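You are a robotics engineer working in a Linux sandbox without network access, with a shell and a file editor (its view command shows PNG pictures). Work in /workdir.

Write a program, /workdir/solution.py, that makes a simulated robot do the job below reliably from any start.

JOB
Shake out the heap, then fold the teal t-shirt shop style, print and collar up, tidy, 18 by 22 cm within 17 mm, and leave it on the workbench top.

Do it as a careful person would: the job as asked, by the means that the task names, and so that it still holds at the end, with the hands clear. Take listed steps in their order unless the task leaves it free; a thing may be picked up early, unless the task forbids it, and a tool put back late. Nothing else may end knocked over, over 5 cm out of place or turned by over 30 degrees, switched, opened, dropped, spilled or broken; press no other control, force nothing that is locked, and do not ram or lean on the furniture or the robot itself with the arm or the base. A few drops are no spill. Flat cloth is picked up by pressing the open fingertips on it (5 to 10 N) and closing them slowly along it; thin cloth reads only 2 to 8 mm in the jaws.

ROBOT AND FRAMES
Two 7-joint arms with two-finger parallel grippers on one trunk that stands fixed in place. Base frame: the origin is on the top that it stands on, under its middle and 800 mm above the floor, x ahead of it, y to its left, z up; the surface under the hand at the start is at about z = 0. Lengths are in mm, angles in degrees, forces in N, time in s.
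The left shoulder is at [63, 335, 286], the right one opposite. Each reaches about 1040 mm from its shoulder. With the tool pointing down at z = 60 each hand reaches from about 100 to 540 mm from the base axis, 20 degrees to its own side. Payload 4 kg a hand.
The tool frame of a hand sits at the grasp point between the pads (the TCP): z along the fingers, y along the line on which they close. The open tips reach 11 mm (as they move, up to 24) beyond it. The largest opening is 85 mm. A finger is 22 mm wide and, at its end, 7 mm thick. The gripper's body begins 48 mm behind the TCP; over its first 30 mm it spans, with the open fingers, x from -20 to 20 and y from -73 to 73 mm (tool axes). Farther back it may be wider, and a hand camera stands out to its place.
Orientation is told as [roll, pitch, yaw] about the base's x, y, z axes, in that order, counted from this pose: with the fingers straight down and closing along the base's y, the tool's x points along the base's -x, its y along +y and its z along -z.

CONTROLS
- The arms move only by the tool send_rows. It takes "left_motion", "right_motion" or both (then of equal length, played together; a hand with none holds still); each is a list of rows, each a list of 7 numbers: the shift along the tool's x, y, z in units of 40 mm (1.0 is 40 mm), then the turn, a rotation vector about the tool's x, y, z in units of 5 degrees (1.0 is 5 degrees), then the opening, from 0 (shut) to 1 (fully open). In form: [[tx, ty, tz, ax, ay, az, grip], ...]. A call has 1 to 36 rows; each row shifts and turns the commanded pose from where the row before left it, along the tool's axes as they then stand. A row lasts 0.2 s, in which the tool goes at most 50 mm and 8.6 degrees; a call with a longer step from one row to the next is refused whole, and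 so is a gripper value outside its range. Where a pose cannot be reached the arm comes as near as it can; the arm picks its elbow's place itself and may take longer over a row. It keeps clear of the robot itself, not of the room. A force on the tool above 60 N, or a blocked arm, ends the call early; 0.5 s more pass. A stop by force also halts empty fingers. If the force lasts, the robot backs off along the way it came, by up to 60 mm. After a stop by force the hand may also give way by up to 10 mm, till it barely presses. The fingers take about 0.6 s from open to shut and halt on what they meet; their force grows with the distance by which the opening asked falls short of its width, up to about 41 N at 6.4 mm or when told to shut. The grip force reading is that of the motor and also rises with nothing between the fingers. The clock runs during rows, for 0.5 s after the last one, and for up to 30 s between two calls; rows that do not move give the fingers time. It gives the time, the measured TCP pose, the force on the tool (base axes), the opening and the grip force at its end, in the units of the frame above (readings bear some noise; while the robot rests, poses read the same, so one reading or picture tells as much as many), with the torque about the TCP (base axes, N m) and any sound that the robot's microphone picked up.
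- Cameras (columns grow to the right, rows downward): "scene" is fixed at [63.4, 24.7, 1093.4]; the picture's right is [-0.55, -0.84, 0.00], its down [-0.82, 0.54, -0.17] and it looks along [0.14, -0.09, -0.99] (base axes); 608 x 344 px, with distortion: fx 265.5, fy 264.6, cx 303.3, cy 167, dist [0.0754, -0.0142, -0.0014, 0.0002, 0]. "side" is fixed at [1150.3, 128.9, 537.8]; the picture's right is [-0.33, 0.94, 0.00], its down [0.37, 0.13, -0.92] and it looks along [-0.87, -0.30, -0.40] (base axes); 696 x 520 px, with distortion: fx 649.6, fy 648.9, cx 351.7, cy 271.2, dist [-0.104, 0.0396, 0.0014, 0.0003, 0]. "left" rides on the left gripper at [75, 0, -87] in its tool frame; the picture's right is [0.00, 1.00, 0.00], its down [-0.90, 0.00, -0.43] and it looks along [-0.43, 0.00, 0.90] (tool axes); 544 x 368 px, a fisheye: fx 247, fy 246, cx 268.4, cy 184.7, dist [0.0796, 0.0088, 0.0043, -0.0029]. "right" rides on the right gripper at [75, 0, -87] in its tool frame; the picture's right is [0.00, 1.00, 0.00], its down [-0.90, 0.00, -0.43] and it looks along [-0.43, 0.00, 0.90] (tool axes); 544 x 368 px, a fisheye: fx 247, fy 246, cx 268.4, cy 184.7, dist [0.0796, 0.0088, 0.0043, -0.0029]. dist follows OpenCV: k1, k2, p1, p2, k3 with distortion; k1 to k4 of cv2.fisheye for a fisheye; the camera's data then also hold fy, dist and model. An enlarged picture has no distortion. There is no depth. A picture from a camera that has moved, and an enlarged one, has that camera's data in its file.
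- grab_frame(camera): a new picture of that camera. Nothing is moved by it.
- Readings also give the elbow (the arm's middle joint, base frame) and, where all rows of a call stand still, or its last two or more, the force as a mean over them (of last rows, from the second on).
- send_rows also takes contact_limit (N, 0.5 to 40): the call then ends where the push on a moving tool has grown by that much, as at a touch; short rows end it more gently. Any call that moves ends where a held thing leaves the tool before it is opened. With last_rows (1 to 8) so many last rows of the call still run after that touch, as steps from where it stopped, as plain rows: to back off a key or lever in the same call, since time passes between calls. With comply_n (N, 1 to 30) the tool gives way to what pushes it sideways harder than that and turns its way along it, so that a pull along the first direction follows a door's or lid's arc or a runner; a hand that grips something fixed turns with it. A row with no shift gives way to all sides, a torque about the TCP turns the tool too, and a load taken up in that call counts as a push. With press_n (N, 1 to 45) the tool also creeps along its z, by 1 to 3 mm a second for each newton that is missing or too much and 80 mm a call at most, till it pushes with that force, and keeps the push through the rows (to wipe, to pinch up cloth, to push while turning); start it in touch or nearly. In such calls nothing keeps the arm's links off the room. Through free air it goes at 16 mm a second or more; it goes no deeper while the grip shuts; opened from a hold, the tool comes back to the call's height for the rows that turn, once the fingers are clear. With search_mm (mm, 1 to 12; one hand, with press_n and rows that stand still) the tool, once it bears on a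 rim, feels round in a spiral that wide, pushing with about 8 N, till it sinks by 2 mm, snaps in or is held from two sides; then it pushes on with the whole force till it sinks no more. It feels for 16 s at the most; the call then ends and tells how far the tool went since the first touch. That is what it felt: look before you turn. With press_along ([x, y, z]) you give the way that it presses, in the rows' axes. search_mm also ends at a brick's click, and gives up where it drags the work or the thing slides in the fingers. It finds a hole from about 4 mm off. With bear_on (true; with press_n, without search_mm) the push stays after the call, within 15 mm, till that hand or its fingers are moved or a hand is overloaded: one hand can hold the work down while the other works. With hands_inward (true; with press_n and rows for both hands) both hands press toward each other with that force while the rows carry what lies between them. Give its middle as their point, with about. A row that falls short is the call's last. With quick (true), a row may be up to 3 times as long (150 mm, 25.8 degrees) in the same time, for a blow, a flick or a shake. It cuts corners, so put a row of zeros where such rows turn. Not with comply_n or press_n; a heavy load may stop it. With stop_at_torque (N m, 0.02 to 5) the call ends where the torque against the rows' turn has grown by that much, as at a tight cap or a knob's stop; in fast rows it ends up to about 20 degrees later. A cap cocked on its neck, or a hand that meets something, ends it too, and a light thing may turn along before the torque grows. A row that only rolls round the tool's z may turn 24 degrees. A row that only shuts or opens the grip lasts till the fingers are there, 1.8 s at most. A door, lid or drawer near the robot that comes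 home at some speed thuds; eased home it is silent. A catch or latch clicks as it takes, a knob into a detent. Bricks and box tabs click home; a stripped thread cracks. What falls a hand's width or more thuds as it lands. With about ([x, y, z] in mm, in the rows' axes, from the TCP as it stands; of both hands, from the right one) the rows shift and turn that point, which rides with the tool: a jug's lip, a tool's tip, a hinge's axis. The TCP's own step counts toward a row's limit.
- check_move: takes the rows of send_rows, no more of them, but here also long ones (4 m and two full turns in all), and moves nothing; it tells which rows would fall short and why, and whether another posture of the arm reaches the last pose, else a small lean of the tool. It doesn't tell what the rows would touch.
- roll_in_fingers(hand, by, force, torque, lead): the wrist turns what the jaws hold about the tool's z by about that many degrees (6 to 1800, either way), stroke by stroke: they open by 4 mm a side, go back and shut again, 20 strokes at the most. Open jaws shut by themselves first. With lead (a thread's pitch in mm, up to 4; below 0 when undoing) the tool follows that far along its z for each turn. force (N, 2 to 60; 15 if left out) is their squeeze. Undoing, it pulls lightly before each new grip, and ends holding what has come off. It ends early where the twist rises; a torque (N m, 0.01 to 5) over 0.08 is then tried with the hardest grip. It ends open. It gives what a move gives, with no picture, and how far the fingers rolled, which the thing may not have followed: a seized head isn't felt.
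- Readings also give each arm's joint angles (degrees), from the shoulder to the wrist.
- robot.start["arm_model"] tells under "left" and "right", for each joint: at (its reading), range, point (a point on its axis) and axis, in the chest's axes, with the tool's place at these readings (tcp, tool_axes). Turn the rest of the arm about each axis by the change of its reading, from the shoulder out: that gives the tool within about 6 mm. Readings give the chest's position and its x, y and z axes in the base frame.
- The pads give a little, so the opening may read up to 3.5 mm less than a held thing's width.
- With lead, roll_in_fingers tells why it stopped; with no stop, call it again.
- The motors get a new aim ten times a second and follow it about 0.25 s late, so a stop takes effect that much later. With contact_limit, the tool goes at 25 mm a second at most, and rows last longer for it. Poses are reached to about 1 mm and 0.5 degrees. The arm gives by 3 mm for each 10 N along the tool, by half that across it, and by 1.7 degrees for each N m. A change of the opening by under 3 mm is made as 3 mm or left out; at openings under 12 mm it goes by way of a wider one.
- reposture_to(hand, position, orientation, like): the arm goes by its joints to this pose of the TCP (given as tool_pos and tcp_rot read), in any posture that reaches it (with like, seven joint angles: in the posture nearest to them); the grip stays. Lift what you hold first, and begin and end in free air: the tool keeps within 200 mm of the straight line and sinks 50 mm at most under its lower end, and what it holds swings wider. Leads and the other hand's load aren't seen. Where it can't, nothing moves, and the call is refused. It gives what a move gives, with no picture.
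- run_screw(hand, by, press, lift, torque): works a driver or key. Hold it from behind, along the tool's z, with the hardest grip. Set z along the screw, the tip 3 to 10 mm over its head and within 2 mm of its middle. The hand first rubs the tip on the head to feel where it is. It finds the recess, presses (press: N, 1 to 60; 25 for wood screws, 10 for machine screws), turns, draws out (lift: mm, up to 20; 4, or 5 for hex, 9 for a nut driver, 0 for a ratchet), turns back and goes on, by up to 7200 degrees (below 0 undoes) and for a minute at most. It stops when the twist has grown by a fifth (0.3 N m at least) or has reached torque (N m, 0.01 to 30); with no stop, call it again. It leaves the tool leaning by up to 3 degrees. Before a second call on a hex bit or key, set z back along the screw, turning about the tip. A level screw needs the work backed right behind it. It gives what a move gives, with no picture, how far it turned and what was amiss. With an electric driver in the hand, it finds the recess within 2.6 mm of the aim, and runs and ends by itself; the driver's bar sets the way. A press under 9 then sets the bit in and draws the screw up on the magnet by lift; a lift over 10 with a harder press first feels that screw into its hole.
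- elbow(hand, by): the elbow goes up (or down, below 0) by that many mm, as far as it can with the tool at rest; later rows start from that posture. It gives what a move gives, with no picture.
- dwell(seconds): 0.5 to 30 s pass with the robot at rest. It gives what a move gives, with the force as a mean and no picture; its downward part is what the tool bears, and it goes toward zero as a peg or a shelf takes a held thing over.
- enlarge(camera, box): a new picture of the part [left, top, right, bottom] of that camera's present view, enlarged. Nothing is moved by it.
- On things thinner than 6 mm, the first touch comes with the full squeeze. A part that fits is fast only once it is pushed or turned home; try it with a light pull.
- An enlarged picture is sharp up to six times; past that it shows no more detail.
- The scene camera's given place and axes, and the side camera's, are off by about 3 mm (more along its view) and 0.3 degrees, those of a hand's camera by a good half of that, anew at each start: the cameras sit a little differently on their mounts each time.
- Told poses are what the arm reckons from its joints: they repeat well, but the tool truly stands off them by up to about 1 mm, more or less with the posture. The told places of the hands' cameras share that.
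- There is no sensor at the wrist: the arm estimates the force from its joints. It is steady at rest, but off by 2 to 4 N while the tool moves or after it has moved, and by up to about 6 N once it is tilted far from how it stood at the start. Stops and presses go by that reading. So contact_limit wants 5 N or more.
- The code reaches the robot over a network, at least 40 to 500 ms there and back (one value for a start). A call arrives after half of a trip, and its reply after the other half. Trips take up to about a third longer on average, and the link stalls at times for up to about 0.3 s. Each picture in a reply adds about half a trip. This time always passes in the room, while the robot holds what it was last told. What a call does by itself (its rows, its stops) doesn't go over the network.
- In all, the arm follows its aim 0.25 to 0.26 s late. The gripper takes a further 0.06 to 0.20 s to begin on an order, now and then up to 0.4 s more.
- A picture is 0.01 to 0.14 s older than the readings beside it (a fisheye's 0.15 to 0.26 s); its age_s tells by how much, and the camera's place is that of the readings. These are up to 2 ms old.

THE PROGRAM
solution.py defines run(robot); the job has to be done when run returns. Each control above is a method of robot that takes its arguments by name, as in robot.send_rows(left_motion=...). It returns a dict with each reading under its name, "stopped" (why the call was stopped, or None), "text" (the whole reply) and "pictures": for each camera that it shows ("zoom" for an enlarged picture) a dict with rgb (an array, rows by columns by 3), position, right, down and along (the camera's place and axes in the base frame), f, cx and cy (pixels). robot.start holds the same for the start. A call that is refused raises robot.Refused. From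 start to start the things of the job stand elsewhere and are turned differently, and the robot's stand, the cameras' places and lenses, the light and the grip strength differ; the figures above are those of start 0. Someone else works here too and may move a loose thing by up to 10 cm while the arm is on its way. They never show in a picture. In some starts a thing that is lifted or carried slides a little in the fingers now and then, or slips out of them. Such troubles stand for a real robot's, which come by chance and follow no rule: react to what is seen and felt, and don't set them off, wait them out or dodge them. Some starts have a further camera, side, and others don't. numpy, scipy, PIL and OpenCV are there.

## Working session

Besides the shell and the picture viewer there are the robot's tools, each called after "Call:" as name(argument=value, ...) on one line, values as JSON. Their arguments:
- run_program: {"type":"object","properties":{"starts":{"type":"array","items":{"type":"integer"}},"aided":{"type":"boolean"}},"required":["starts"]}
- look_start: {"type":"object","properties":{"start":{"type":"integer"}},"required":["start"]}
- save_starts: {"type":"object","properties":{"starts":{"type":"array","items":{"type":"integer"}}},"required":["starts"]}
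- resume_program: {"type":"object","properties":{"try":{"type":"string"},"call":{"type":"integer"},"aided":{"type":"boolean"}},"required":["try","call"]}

Start 0 reads:
time_s: 0.0
left_tool_pos: [543.4, -17.0, 292.3]
left_tcp_rot: [0.1, 0.0, 0.0]
left_force: [0.0, 0.0, 0.0]
left_torque: [0.0, 0.0, 0.0]
left_gripper_width: 85.2
left_grip_force: 0.0
left_joint angles: [33.1, 42.1, -6.4, 47.5, 4.4, 90.5, 142.2]
left_elbow: [299.1, 180.9, 597.9]
right_tool_pos: [525.8, -410.6, 260.7]
right_tcp_rot: [0.0, 0.0, 0.0]
right_force: [0.0, 0.0, 0.0]
right_torque: [0.0, 0.0, 0.0]
right_gripper_width: 85.2
right_grip_force: 0.2
right_joint angles: [28.1, 34.8, 65.2, 85.4, -31.8, 80.0, -141.5]
right_elbow: [280.0, -221.9, 627.9]
chest position: [0.0, 0.1, 285.9]
chest axes: [[1.0, 0.0, 0.0], [0.0, 1.0, 0.0], [0.0, 0.0, 1.0]]
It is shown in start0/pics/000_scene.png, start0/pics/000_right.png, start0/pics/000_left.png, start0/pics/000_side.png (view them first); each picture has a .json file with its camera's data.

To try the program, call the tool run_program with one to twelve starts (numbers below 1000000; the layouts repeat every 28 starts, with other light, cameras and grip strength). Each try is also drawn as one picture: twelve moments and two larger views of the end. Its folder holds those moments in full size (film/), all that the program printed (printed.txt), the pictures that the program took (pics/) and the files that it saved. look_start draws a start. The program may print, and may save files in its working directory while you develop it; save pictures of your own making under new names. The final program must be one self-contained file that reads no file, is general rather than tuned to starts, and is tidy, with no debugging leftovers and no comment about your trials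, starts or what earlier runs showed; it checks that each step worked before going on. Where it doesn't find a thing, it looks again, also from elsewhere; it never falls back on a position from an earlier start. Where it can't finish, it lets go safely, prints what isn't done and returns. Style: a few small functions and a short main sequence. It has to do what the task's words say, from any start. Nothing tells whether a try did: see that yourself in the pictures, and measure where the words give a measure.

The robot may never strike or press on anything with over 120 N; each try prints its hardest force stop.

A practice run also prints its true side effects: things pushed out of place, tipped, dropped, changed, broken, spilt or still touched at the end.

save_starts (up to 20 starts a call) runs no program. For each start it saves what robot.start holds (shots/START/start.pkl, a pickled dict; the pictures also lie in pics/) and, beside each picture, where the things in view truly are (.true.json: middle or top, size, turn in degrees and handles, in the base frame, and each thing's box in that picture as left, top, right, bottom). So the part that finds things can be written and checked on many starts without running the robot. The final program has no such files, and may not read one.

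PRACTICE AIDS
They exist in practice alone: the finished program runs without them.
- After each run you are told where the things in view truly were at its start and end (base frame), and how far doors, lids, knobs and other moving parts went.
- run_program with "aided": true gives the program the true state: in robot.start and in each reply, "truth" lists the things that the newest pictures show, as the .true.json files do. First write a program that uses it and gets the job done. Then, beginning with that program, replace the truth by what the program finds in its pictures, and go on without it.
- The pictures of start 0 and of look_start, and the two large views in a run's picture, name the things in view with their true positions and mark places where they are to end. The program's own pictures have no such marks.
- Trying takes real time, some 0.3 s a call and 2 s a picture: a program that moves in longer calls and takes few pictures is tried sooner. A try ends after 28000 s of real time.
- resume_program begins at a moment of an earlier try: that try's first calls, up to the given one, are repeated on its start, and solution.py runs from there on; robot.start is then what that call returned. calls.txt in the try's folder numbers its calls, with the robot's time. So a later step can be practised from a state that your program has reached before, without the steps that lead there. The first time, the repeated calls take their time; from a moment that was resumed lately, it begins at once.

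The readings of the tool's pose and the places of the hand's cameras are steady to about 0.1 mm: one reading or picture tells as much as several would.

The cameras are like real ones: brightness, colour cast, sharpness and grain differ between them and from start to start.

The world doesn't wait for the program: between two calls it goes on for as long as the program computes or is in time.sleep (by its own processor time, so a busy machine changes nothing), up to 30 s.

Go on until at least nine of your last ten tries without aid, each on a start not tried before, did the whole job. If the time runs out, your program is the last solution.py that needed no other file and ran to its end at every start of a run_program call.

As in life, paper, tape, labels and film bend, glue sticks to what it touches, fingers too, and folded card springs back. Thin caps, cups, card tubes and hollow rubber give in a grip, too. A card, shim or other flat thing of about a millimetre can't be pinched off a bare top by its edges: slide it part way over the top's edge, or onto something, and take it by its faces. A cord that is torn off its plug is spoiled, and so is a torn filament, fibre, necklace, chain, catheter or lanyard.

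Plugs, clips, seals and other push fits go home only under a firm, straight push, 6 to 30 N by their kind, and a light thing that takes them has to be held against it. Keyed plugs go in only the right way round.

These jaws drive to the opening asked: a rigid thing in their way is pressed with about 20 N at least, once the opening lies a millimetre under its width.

```bash
cd /workdir; ls -laR . | head -50; cat start0/pics/*.json; nproc; free -g; python3 -c "import cv2, scipy, numpy, sys; print(cv2.__version__, scipy.__version__, numpy.__version__, sys.version)"; pip list 2>/dev/null
```

```text
.:
total 16
drwxr-xr-x  4 agent agent 4096 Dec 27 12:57 .
drwxr-xr-x 22 root  root  4096 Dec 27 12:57 ..
drwxr-xr-x  2 agent agent 4096 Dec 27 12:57 pics
drwxr-xr-x  3 agent agent 4096 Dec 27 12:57 start0

./pics:
total 8
drwxr-xr-x 2 agent agent 4096 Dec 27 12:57 .
drwxr-xr-x 4 agent agent 4096 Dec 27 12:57 ..

./start0:
total 12
drwxr-xr-x 3 agent agent 4096 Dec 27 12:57 .
drwxr-xr-x 4 agent agent 4096 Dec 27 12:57 ..
drwxr-xr-x 2 agent agent 4096 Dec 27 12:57 pics

./start0/pics:
total 1344
drwxr-xr-x 2 agent agent   4096 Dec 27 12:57 .
drwxr-xr-x 3 agent agent   4096 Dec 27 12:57 ..
-rw-r--r-- 1 agent agent    265 Jan  1  1970 000_left.json
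-rw-r--r-- 1 agent agent 247750 Jan  1  1970 000_left.png
-rw-r--r-- 1 agent agent    271 Jan  1  1970 000_right.json
-rw-r--r-- 1 agent agent 279287 Jan  1  1970 000_right.png
-rw-r--r-- 1 agent agent    273 Jan  1  1970 000_scene.json
-rw-r--r-- 1 agent agent 302834 Jan  1  1970 000_scene.png
-rw-r--r-- 1 agent agent    271 Jan  1  1970 000_side.json
-rw-r--r-- 1 agent agent 514046 Jan  1  1970 000_side.png
{"position": [468.1, -17.2, 379.7], "right": [0.0015, 1.0, 0.0007], "down": [0.9025, -0.0017, 0.4307], "along": [0.4307, 0.0, -0.9025], "f": 247.0, "cx": 268.4, "cy": 184.7, "fy": 246.0, "dist": [0.0796, 0.0088, 0.0043, -0.0029], "model": "fisheye", "age_s": 0.237}{"position": [450.7, -410.8, 347.8], "right": [0.0015, 1.0, -0.0003], "down": [0.9025, -0.0013, 0.4307], "along": [0.4307, -0.0009, -0.9025], "f": 247.0, "cx": 268.4, "cy": 184.7, "fy": 246.0, "dist": [0.0796, 0.0088, 0.0043, -0.0029], "model": "fisheye", "age_s": 0.229}{"position": [63.4, 24.7, 1093.4], "right": [-0.5493, -0.8357, 0.0], "down": [-0.8234, 0.5412, -0.1706], "along": [0.1426, -0.0937, -0.9853], "f": 265.5, "cx": 303.3, "cy": 167.0, "fy": 264.6, "dist": [0.0754, -0.0142, -0.0014, 0.0002, 0], "model": "radial", "age_s": 0.08}{"position": [1150.3, 128.9, 537.8], "right": [-0.3287, 0.9444, 0.0], "down": [0.374, 0.1302, -0.9183], "along": [-0.8672, -0.3018, -0.396], "f": 649.6, "cx": 351.7, "cy": 271.2, "fy": 648.9, "dist": [-0.104, 0.0396, 0.0014, 0.0003, 0], "model": "radial", "age_s": 0.108}2
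               total        used        free      shared  buff/cache   available
Mem:               3           0           3           0           0           3
Swap:              0           0           0
4.12.0 1.16.1 2.3.5 3.13.15 (main, Aug  5 2026, 12:25:43) [GCC 15.3.0]
```

View /workdir/start0/pics/000_scene.png

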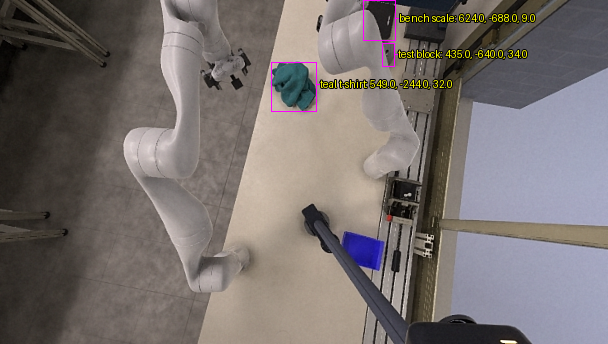

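View /workdir/start0/pics/000_side.png

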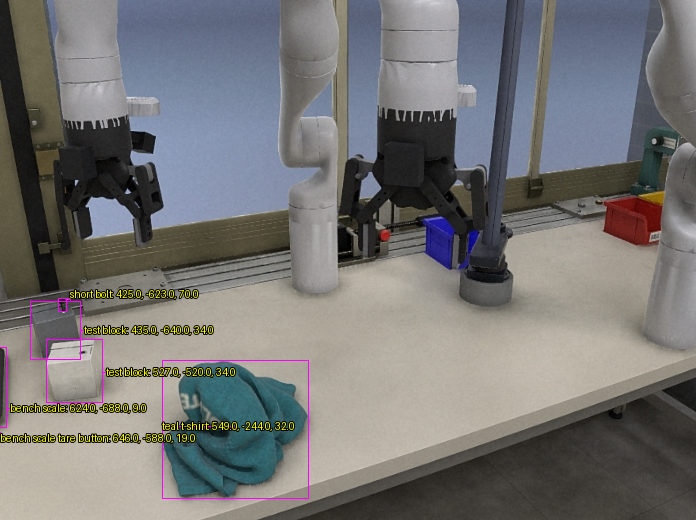

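View /workdir/start0/pics/000_left.png

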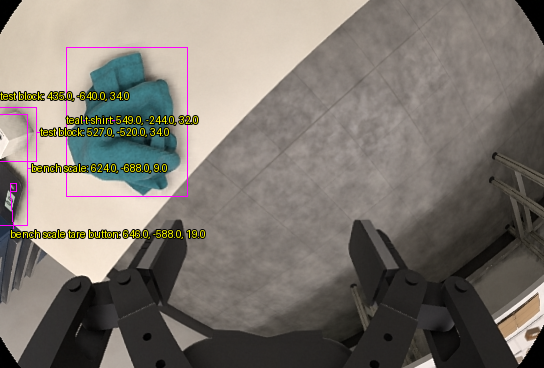

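View /workdir/start0/pics/000_right.png

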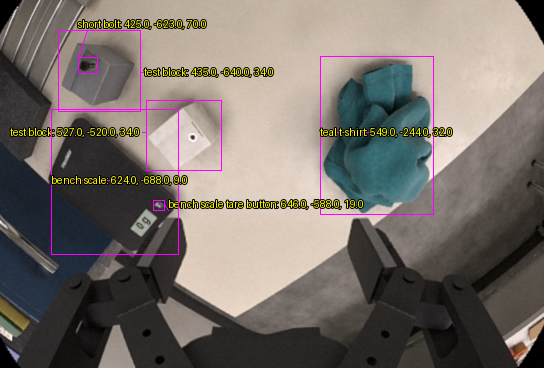

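Call:
save_starts(starts=[0,1,2,3,4,5,6,7,8,9,10,11,12,13,14,15,16,17,18,19])

```text
shots/0: start.pkl, pics/000_scene.true.json, pics/000_right.true.json, pics/000_left.true.json, pics/000_side.true.json
shots/1: start.pkl, pics/000_scene.true.json, pics/000_right.true.json, pics/000_left.true.json, pics/000_side.true.json
shots/2: start.pkl, pics/000_scene.true.json, pics/000_right.true.json, pics/000_left.true.json, pics/000_side.true.json
shots/3: start.pkl, pics/000_scene.true.json, pics/000_right.true.json, pics/000_left.true.json, pics/000_side.true.json
shots/4: start.pkl, pics/000_scene.true.json, pics/000_right.true.json, pics/000_left.true.json, pics/000_side.true.json
shots/5: start.pkl, pics/000_scene.true.json, pics/000_right.true.json, pics/000_left.true.json, pics/000_side.true.json
shots/6: start.pkl, pics/000_scene.true.json, pics/000_right.true.json, pics/000_left.true.json, pics/000_side.true.json
shots/7: start.pkl, pics/000_scene.true.json, pics/000_right.true.json, pics/000_left.true.json, pics/000_side.true.json
shots/8: start.pkl, pics/000_scene.true.json, pics/000_right.true.json, pics/000_left.true.json, pics/000_side.true.json
shots/9: start.pkl, pics/000_scene.true.json, pics/000_right.true.json, pics/000_left.true.json, pics/000_side.true.json
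shots/10: start.pkl, pics/000_scene.true.json, pics/000_right.true.json, pics/000_left.true.json, pics/000_side.true.json
shots/11: start.pkl, pics/000_scene.true.json, pics/000_right.true.json, pics/000_left.true.json, pics/000_side.true.json
shots/12: start.pkl, pics/000_scene.true.json, pics/000_right.true.json, pics/000_left.true.json, pics/000_side.true.json
shots/13: start.pkl, pics/000_scene.true.json, pics/000_right.true.json, pics/000_left.true.json, pics/000_side.true.json
shots/14: start.pkl, pics/000_scene.true.json, pics/000_right.true.json, pics/000_left.true.json, pics/000_side.true.json
shots/15: start.pkl, pics/000_scene.true.json, pics/000_right.true.json, pics/000_left.true.json, pics/000_side.true.json
shots/16: start.pkl, pics/000_scene.true.json, pics/000_right.true.json, pics/000_left.true.json, pics/000_side.true.json
shots/17: start.pkl, pics/000_scene.true.json, pics/000_right.true.json, pics/000_left.true.json, pics/000_side.true.json
shots/18: start.pkl, pics/000_scene.true.json, pics/000_right.true.json, pics/000_left.true.json, pics/000_side.true.json
shots/19: start.pkl, pics/000_scene.true.json, pics/000_right.true.json, pics/000_left.true.json, pics/000_side.true.json
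```

Call:
save_starts(starts=[20,21,22,23,24,25,26,27,28,29,30,31])

```text
shots/20: start.pkl, pics/000_scene.true.json, pics/000_right.true.json, pics/000_left.true.json, pics/000_side.true.json
shots/21: start.pkl, pics/000_scene.true.json, pics/000_right.true.json, pics/000_left.true.json, pics/000_side.true.json
shots/22: start.pkl, pics/000_scene.true.json, pics/000_right.true.json, pics/000_left.true.json, pics/000_side.true.json
shots/23: start.pkl, pics/000_scene.true.json, pics/000_right.true.json, pics/000_left.true.json, pics/000_side.true.json
shots/24: start.pkl, pics/000_scene.true.json, pics/000_right.true.json, pics/000_left.true.json, pics/000_side.true.json
shots/25: start.pkl, pics/000_scene.true.json, pics/000_right.true.json, pics/000_left.true.json, pics/000_side.true.json
shots/26: start.pkl, pics/000_scene.true.json, pics/000_right.true.json, pics/000_left.true.json, pics/000_side.true.json
shots/27: start.pkl, pics/000_scene.true.json, pics/000_right.true.json, pics/000_left.true.json, pics/000_side.true.json
shots/28: start.pkl, pics/000_scene.true.json, pics/000_right.true.json, pics/000_left.true.json, pics/000_side.true.json
shots/29: start.pkl, pics/000_scene.true.json, pics/000_right.true.json, pics/000_left.true.json, pics/000_side.true.json
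shots/30: start.pkl, pics/000_scene.true.json, pics/000_right.true.json, pics/000_left.true.json, pics/000_side.true.json
shots/31: start.pkl, pics/000_scene.true.json, pics/000_right.true.json, pics/000_left.true.json, pics/000_side.true.json
```

```bash
cd /workdir; ls shots/0 shots/0/pics; cat shots/0/pics/000_scene.true.json; echo; cat shots/0/pics/000_side.true.json; python3 -c "
import pickle, numpy as np
s=pickle.load(open('shots/0/start.pkl','rb'))
for k,v in s.items():
    if k=='pictures':
        for c,p in v.items(): print(c,{a:(b.shape if a=='rgb' else b) for a,b in p.items()})
    else: print(k,':',v)
"
```

```text
shots/0:
pics
start.pkl

shots/0/pics:
000_left.json
000_left.png
000_left.true.json
000_right.json
000_right.png
000_right.true.json
000_scene.json
000_scene.png
000_scene.true.json
000_side.json
000_side.png
000_side.true.json
{"time_s": 0.0, "things": [{"name": "workbench top", "top": [11.0, -46.0, 0.0], "size": [1960.0, 720.0], "yaw": 135.0}, {"name": "teal t-shirt", "centre": [549.0, -244.0, 32.0], "corners": [[452.0, -295.0, 2.0], [671.0, -249.0, 3.0], [651.0, -196.0, 4.0], [426.0, -209.0, 8.0]], "top_z": 111.0, "own_corners": [[594.0, -179.0, 1.0], [555.0, -241.0, 1.0], [440.0, -222.0, 1.0], [643.0, -248.0, 1.0]], "lies_open": 0.21, "neck": [479.0, -296.0, 5.0], "box": [271, 62, 316, 111]}, {"name": "test block", "centre": [527.0, -520.0, 34.0], "size": [62.0, 56.0, 67.0], "yaw": 123.0, "tilt": 0, "foot_top_z": [0.0, 67.0]}, {"name": "short bolt", "centre": [425.0, -623.0, 70.0], "size": [11.0, 13.0, 30.0], "yaw": 143.0, "tilt": 0, "foot_top_z": [55.0, 85.0]}, {"name": "bench scale tare button", "centre": [646.0, -588.0, 19.0], "handles": [[646.0, -588.0, 21.0]], "moves": "slides", "axis": [0.0, 0.0, -1.0], "now": -0.0, "shut_open": [0.0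, 2.0]}, {"name": "test block", "centre": [435.0, -640.0, 34.0], "size": [62.0, 56.0, 67.0], "yaw": 143.0, "tilt": 0, "foot_top_z": [0.0, 67.0], "box": [382, 43, 394, 66]}, {"name": "bench scale", "centre": [624.0, -688.0, 9.0], "size": [170.0, 220.0, 18.0], "yaw": 135.0, "tilt": 0, "foot_top_z": [0.0, 18.0], "box": [363, 0, 395, 40]}]}
{"time_s": 0.0, "things": [{"name": "workbench top", "top": [11.0, -46.0, 0.0], "size": [1960.0, 720.0], "yaw": 135.0}, {"name": "teal t-shirt", "centre": [549.0, -244.0, 32.0], "corners": [[452.0, -295.0, 2.0], [671.0, -249.0, 3.0], [651.0, -196.0, 4.0], [426.0, -209.0, 8.0]], "top_z": 111.0, "own_corners": [[594.0, -179.0, 1.0], [555.0, -241.0, 1.0], [440.0, -222.0, 1.0], [643.0, -248.0, 1.0]], "lies_open": 0.21, "neck": [479.0, -296.0, 5.0], "box": [162, 360, 308, 498]}, {"name": "test block", "centre": [527.0, -520.0, 34.0], "size": [62.0, 56.0, 67.0], "yaw": 123.0, "tilt": 0, "foot_top_z": [0.0, 67.0], "box": [46, 339, 102, 402]}, {"name": "short bolt", "centre": [425.0, -623.0, 70.0], "size": [11.0, 13.0, 30.0], "yaw": 143.0, "tilt": 0, "foot_top_z": [55.0, 85.0], "box": [58, 298, 66, 311]}, {"name": "bench scale tare button", "centre": [646.0, -588.0, 19.0], "handles": [[646.0, -588.0, 21.0]], "moves": "slides", "axis": [0.0, 0.0, -1.0], "now": -0.0, "shut_open": [0.0, 2.0], "box": [-20, 409, -14, 417]}, {"name": "test block", "centre": [435.0, -640.0, 34.0], "size": [62.0, 56.0, 67.0], "yaw": 143.0, "tilt": 0, "foot_top_z": [0.0, 67.0], "box": [30, 301, 80, 359]}, {"name": "bench scale", "centre": [624.0, -688.0, 9.0], "size": [170.0, 220.0, 18.0], "yaw": 135.0, "tilt": 0, "foot_top_z": [0.0, 18.0], "box": [-21, 347, 6, 427]}]}stopped : None
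text : time_s: 0.0
left_tool_pos: [543.4, -17.0, 292.3]
left_tcp_rot: [0.1, 0.0, 0.0]
left_force: [0.0, 0.0, 0.0]
left_torque: [0.0, 0.0, 0.0]
left_gripper_width: 85.2
left_grip_force: 0.0
left_joint angles: [33.1, 42.1, -6.4, 47.5, 4.4, 90.5, 142.2]
left_elbow: [299.1, 180.9, 597.9]
right_tool_pos: [525.8, -410.6, 260.7]
right_tcp_rot: [0.0, 0.0, 0.0]
right_force: [0.0, 0.0, 0.0]
right_torque: [0.0, 0.0, 0.0]
right_gripper_width: 85.2
right_grip_force: 0.2
right_joint angles: [28.1, 34.8, 65.2, 85.4, -31.8, 80.0, -141.5]
right_elbow: [280.0, -221.9, 627.9]
chest position: [0.0, 0.1, 285.9]
chest axes: [[1.0, 0.0, 0.0], [0.0, 1.0, 0.0], [0.0, 0.0, 1.0]]
time_s : 0.0
left_tool_pos : [543.4, -17.0, 292.3]
left_tcp_rot : [0.1, 0.0, 0.0]
left_force : [0.0, 0.0, 0.0]
left_torque : [0.0, 0.0, 0.0]
left_gripper_width : 85.2
left_grip_force : 0.0
left_joint angles : [33.1, 42.1, -6.4, 47.5, 4.4, 90.5, 142.2]
left_elbow : [299.1, 180.9, 597.9]
right_tool_pos : [525.8, -410.6, 260.7]
right_tcp_rot : [0.0, 0.0, 0.0]
right_force : [0.0, 0.0, 0.0]
right_torque : [0.0, 0.0, 0.0]
right_gripper_width : 85.2
right_grip_force : 0.2
right_joint angles : [28.1, 34.8, 65.2, 85.4, -31.8, 80.0, -141.5]
right_elbow : [280.0, -221.9, 627.9]
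chest position : [0.0, 0.1, 285.9]
chest axes : [[1.0, 0.0, 0.0], [0.0, 1.0, 0.0], [0.0, 0.0, 1.0]]
scene {'position': array([  63.4,   24.7, 1093.4]), 'right': array([-0.5493, -0.8357,  0.    ]), 'down': array([-0.8234,  0.5412, -0.1706]), 'along': array([ 0.1426, -0.0937, -0.9853]), 'f': 265.5, 'cx': 303.3, 'cy': 167.0, 'fy': 264.6, 'dist': array([ 0.0754, -0.0142, -0.0014,  0.0002,  0.    ]), 'model': 'radial', 'age_s': 0.08, 'rgb': (344, 608, 3)}
right {'position': array([ 450.7, -410.8,  347.8]), 'right': array([ 1.5e-03,  1.0e+00, -3.0e-04]), 'down': array([ 0.9025, -0.0013,  0.4307]), 'along': array([ 4.307e-01, -9.000e-04, -9.025e-01]), 'f': 247.0, 'cx': 268.4, 'cy': 184.7, 'fy': 246.0, 'dist': array([ 0.0796,  0.0088,  0.0043, -0.0029]), 'model': 'fisheye', 'age_s': 0.229, 'rgb': (368, 544, 3)}
left {'position': array([468.1, -17.2, 379.7]), 'right': array([1.5e-03, 1.0e+00, 7.0e-04]), 'down': array([ 0.9025, -0.0017,  0.4307]), 'along': array([ 0.4307,  0.    , -0.9025]), 'f': 247.0, 'cx': 268.4, 'cy': 184.7, 'fy': 246.0, 'dist': array([ 0.0796,  0.0088,  0.0043, -0.0029]), 'model': 'fisheye', 'age_s': 0.237, 'rgb': (368, 544, 3)}
side {'position': array([1150.3,  128.9,  537.8]), 'right': array([-0.3287,  0.9444,  0.    ]), 'down': array([ 0.374 ,  0.1302, -0.9183]), 'along': array([-0.8672, -0.3018, -0.396 ]), 'f': 649.6, 'cx': 351.7, 'cy': 271.2, 'fy': 648.9, 'dist': array([-0.104 ,  0.0396,  0.0014,  0.0003,  0.    ]), 'model': 'radial', 'age_s': 0.108, 'rgb': (520, 696, 3)}
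arm_model : {'left': {'at': [33.09, 42.11, -6.42, 47.53, 4.37, 90.54, 142.16], 'range': [[-175.0, 175.0], [-126.0, 126.0], [-175.0, 175.0], [2.0, 145.0], [-175.0, 175.0], [-117.0, 117.0], [-175.0, 175.0]], 'point': [[60.0, 330.0, -128.3], [62.9, 334.5, 0.0], [184.6, 262.8, 156.1], [298.9, 180.8, 312.7], [459.6, 47.9, 315.1], [543.2, -17.2, 316.1], [543.2, -17.1, 148.7]], 'axis': [[0.0, 0.0, -1.0], [0.546, 0.8378, 0.0], [0.5618, -0.3661, 0.7419], [0.6121, 0.7872, -0.075], [0.7899, -0.6132, 0.0095], [0.6132, 0.7899, 0.0012], [0.0007, 0.0009, -1.0]], 'slides': [False, False, False, False, False, False, False], 'tcp': [543.3, -17.0, 6.6], 'tool_axes': [[-1.0, -0.0002, -0.0007], [-0.0002, 1.0, 0.0009], [0.0007, 0.0009, -1.0]]}, 'right': {'at': [28.14, 34.84, 65.17, 85.35, -31.76, 80.03, -141.47], 'range': [[-175.0, 175.0], [-126.0, 126.0], [-175.0, 175.0], [2.0, 145.0], [-175.0, 175.0], [-117.0, 117.0], [-175.0, 175.0]], 'point': [[60.0, -330.0, -128.3], [62.5, -334.7, 0.0], [171.5, -283.7, 172.7], [280.4, -222.4, 342.1], [443.9, -345.7, 302.8], [525.6, -410.6, 284.5], [525.8, -410.5, 117.1]], 'axis': [[0.0, 0.0, 1.0], [-0.4717, 0.8818, 0.0], [-0.5037, -0.2695, -0.8208], [0.4587, 0.7216, -0.5185], [-0.7704, 0.6137, 0.1726], [0.6231, 0.7822, 0.0001], [-0.0004, 0.0003, 1.0]], 'slides': [False, False, False, False, False, False, False], 'tcp': [525.9, -410.5, -25.0], 'tool_axes': [[-1.0, 0.0002, -0.0004], [0.0002, 1.0, -0.0003], [0.0004, -0.0003, -1.0]]}}
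```

```bash
cd /workdir; mkdir -p dev v; cat > dev/m0.py <<'E'
import pickle, numpy as np, cv2, json
ims=[]
for i in range(32):
    s=pickle.load(open(f'shots/{i}/start.pkl','rb'))
    p=s['pictures']['scene']
    im=p['rgb'][:,:,::-1].copy()
    t=json.load(open(f'shots/{i}/pics/000_scene.true.json'))
    print(i,im.shape,np.round(p['position']),np.round(p['along'],2),round(p['f']),s['left_tool_pos'],s['right_tool_pos'],s['chest position'] if 'chest position' in s else None)
    im=cv2.resize(im,(608,344))
    cv2.putText(im,str(i),(5,25),0,0.9,(0,255,255),2)
    ims.append(im)
for k in range(3):
    sub=ims[k*12:(k+1)*12]
    while len(sub)<12: sub.append(np.zeros_like(ims[0]))
    cv2.imwrite(f'v/scenes{k}.png',np.vstack([np.hstack(sub[r*3:r*3+3]) for r in range(4)]))
E
python3 dev/m0.py
```

```text
0 (344, 608, 3) [  63.   25. 1093.] [ 0.14 -0.09 -0.99] 266 [543.4, -17.0, 292.3] [525.8, -410.6, 260.7] [0.0, 0.1, 285.9]
1 (344, 608, 3) [  20. -457. 1057.] [ 0.23  0.26 -0.94] 362 [539.6, -63.6, 312.3] [458.9, -572.9, 260.4] [0.1, -0.0, 285.9]
2 (344, 608, 3) [ 150. -138. 1042.] [ 0.03  0.27 -0.96] 369 [429.0, 333.8, 326.0] [376.2, -8.5, 236.3] [0.1, 0.0, 285.7]
3 (344, 608, 3) [ 389.   28. 1113.] [-0.17 -0.14 -0.98] 466 [543.6, 8.3, 320.8] [503.5, -384.2, 316.8] [-0.1, 0.1, 285.9]
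4 (344, 608, 3) [-196.  335. 1364.] [ 0.3  -0.19 -0.93] 407 [438.4, 137.6, 260.6] [464.0, -282.6, 289.7] [0.2, -0.1, 285.9]
5 (344, 608, 3) [ 299. -101. 1106.] [-0.09  0.03 -1.  ] 277 [542.2, 32.2, 324.2] [436.5, -416.8, 274.9] [0.1, 0.0, 285.7]
6 (344, 608, 3) [  49.  387. 1114.] [ 0.17  0.01 -0.99] 464 [433.5, 547.4, 271.9] [375.0, 32.7, 264.5] [-0.0, 0.0, 285.7]
7 (344, 608, 3) [  -5.  185. 1111.] [ 0.2  -0.16 -0.97] 232 [444.1, 117.4, 293.4] [504.0, -393.3, 339.1] [0.1, -0.1, 285.8]
8 (344, 608, 3) [ 102.  343. 1132.] [-0.01  0.02 -1.  ] 401 [427.4, 638.4, 268.6] [376.1, 15.3, 300.9] [-0.1, -0.2, 285.8]
9 (344, 608, 3) [ -14.  292. 1109.] [ 0.25  0.08 -0.96] 466 [403.1, 559.5, 299.1] [372.0, 50.8, 237.1] [0.1, -0.1, 285.9]
10 (344, 608, 3) [ -46.  251. 1062.] [ 0.24 -0.17 -0.96] 271 [536.5, 89.4, 291.6] [462.2, -286.7, 298.0] [-0.1, -0.0, 285.8]
11 (344, 608, 3) [ 370.  181. 1091.] [-0.23 -0.21 -0.95] 466 [444.7, 112.7, 256.0] [477.3, -259.3, 238.0] [0.2, 0.0, 285.6]
12 (344, 608, 3) [ 388.   12. 1126.] [-0.15 -0.12 -0.98] 466 [540.6, 55.8, 323.5] [505.9, -399.0, 325.3] [-0.1, -0.0, 285.8]
13 (344, 608, 3) [  13.  210. 1046.] [ 0.25 -0.21 -0.95] 274 [543.4, 3.7, 287.6] [478.4, -406.5, 240.6] [0.1, 0.1, 285.7]
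14 (344, 608, 3) [ 155.   -2. 1074.] [ 0.04  0.12 -0.99] 304 [456.7, 429.4, 240.8] [454.9, -67.1, 267.9] [0.2, 0.1, 285.8]
15 (344, 608, 3) [ -71.  254. 1039.] [ 0.25 -0.19 -0.95] 267 [439.9, 134.8, 255.0] [368.4, -275.3, 329.1] [-0.0, 0.1, 285.8]
16 (344, 608, 3) [  57.    6. 1088.] [ 0.12  0.23 -0.97] 268 [422.1, 622.8, 282.7] [375.6, 18.3, 284.9] [-0.3, 0.0, 286.0]
17 (344, 608, 3) [ -52.  424. 1092.] [ 0.25 -0.06 -0.97] 466 [418.9, 625.2, 262.8] [375.3, 19.2, 236.7] [0.2, 0.1, 285.6]
18 (344, 608, 3) [  83.  206. 1100.] [ 0.03 -0.28 -0.96] 385 [448.3, 102.0, 269.9] [446.7, -309.6, 328.5] [0.0, -0.1, 285.7]
19 (344, 608, 3) [ 265.  350. 1042.] [-0.1  -0.46 -0.88] 466 [541.2, 45.8, 307.1] [407.7, -359.1, 290.8] [0.1, -0.0, 285.8]
20 (344, 608, 3) [  85.   88. 1070.] [ 0.12 -0.18 -0.98] 270 [375.5, 24.1, 266.6] [445.0, -442.1, 269.8] [-0.0, 0.0, 285.7]
21 (344, 608, 3) [  73.  316. 1133.] [ 0.18  0.07 -0.98] 390 [469.8, 568.7, 322.7] [375.7, 17.6, 328.0] [-0.0, -0.0, 285.8]
22 (344, 608, 3) [  14.  -34. 1081.] [ 0.15  0.03 -0.99] 348 [451.6, 87.0, 285.9] [480.8, -253.7, 295.6] [0.0, 0.1, 285.9]
23 (344, 608, 3) [ -22.  306. 1045.] [ 0.22 -0.28 -0.93] 286 [445.4, 111.9, 323.4] [480.0, -256.0, 320.4] [-0.1, -0.2, 285.9]
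24 (344, 608, 3) [  37.  270. 1098.] [ 0.08 -0.34 -0.94] 354 [444.0, 120.3, 299.1] [515.3, -352.3, 292.5] [-0.1, 0.0, 285.8]
25 (344, 608, 3) [-284.  352. 1385.] [ 0.39 -0.01 -0.92] 466 [429.9, 643.1, 254.1] [374.9, 31.4, 318.0] [0.0, 0.1, 285.7]
26 (344, 608, 3) [ 177. -122. 1169.] [-0.01  0.12 -0.99] 466 [439.2, 135.8, 320.2] [543.9, -416.2, 289.8] [0.0, 0.0, 285.7]
27 (344, 608, 3) [ -54.   39. 1066.] [ 0.19 -0.05 -0.98] 275 [456.3, 58.3, 247.4] [477.4, -259.3, 303.7] [0.0, -0.1, 285.9]
28 (344, 608, 3) [  58.   46. 1116.] [ 0.15 -0.16 -0.98] 243 [376.1, -8.5, 243.3] [507.7, -569.3, 258.0] [-0.2, 0.0, 285.8]
29 (344, 608, 3) [  23. -419. 1061.] [ 0.18  0.19 -0.97] 448 [372.8, -53.4, 248.5] [477.5, -531.3, 297.4] [0.0, 0.1, 285.7]
30 (344, 608, 3) [ 122. -153. 1054.] [ 0.06  0.28 -0.96] 345 [541.8, 412.1, 238.1] [375.5, -1.9, 251.6] [-0.0, -0.1, 285.7]
31 (344, 608, 3) [ -16. -143. 1066.] [ 0.32  0.16 -0.94] 415 [538.2, 73.5, 331.6] [420.2, -459.8, 321.8] [0.0, 0.0, 285.8]
```

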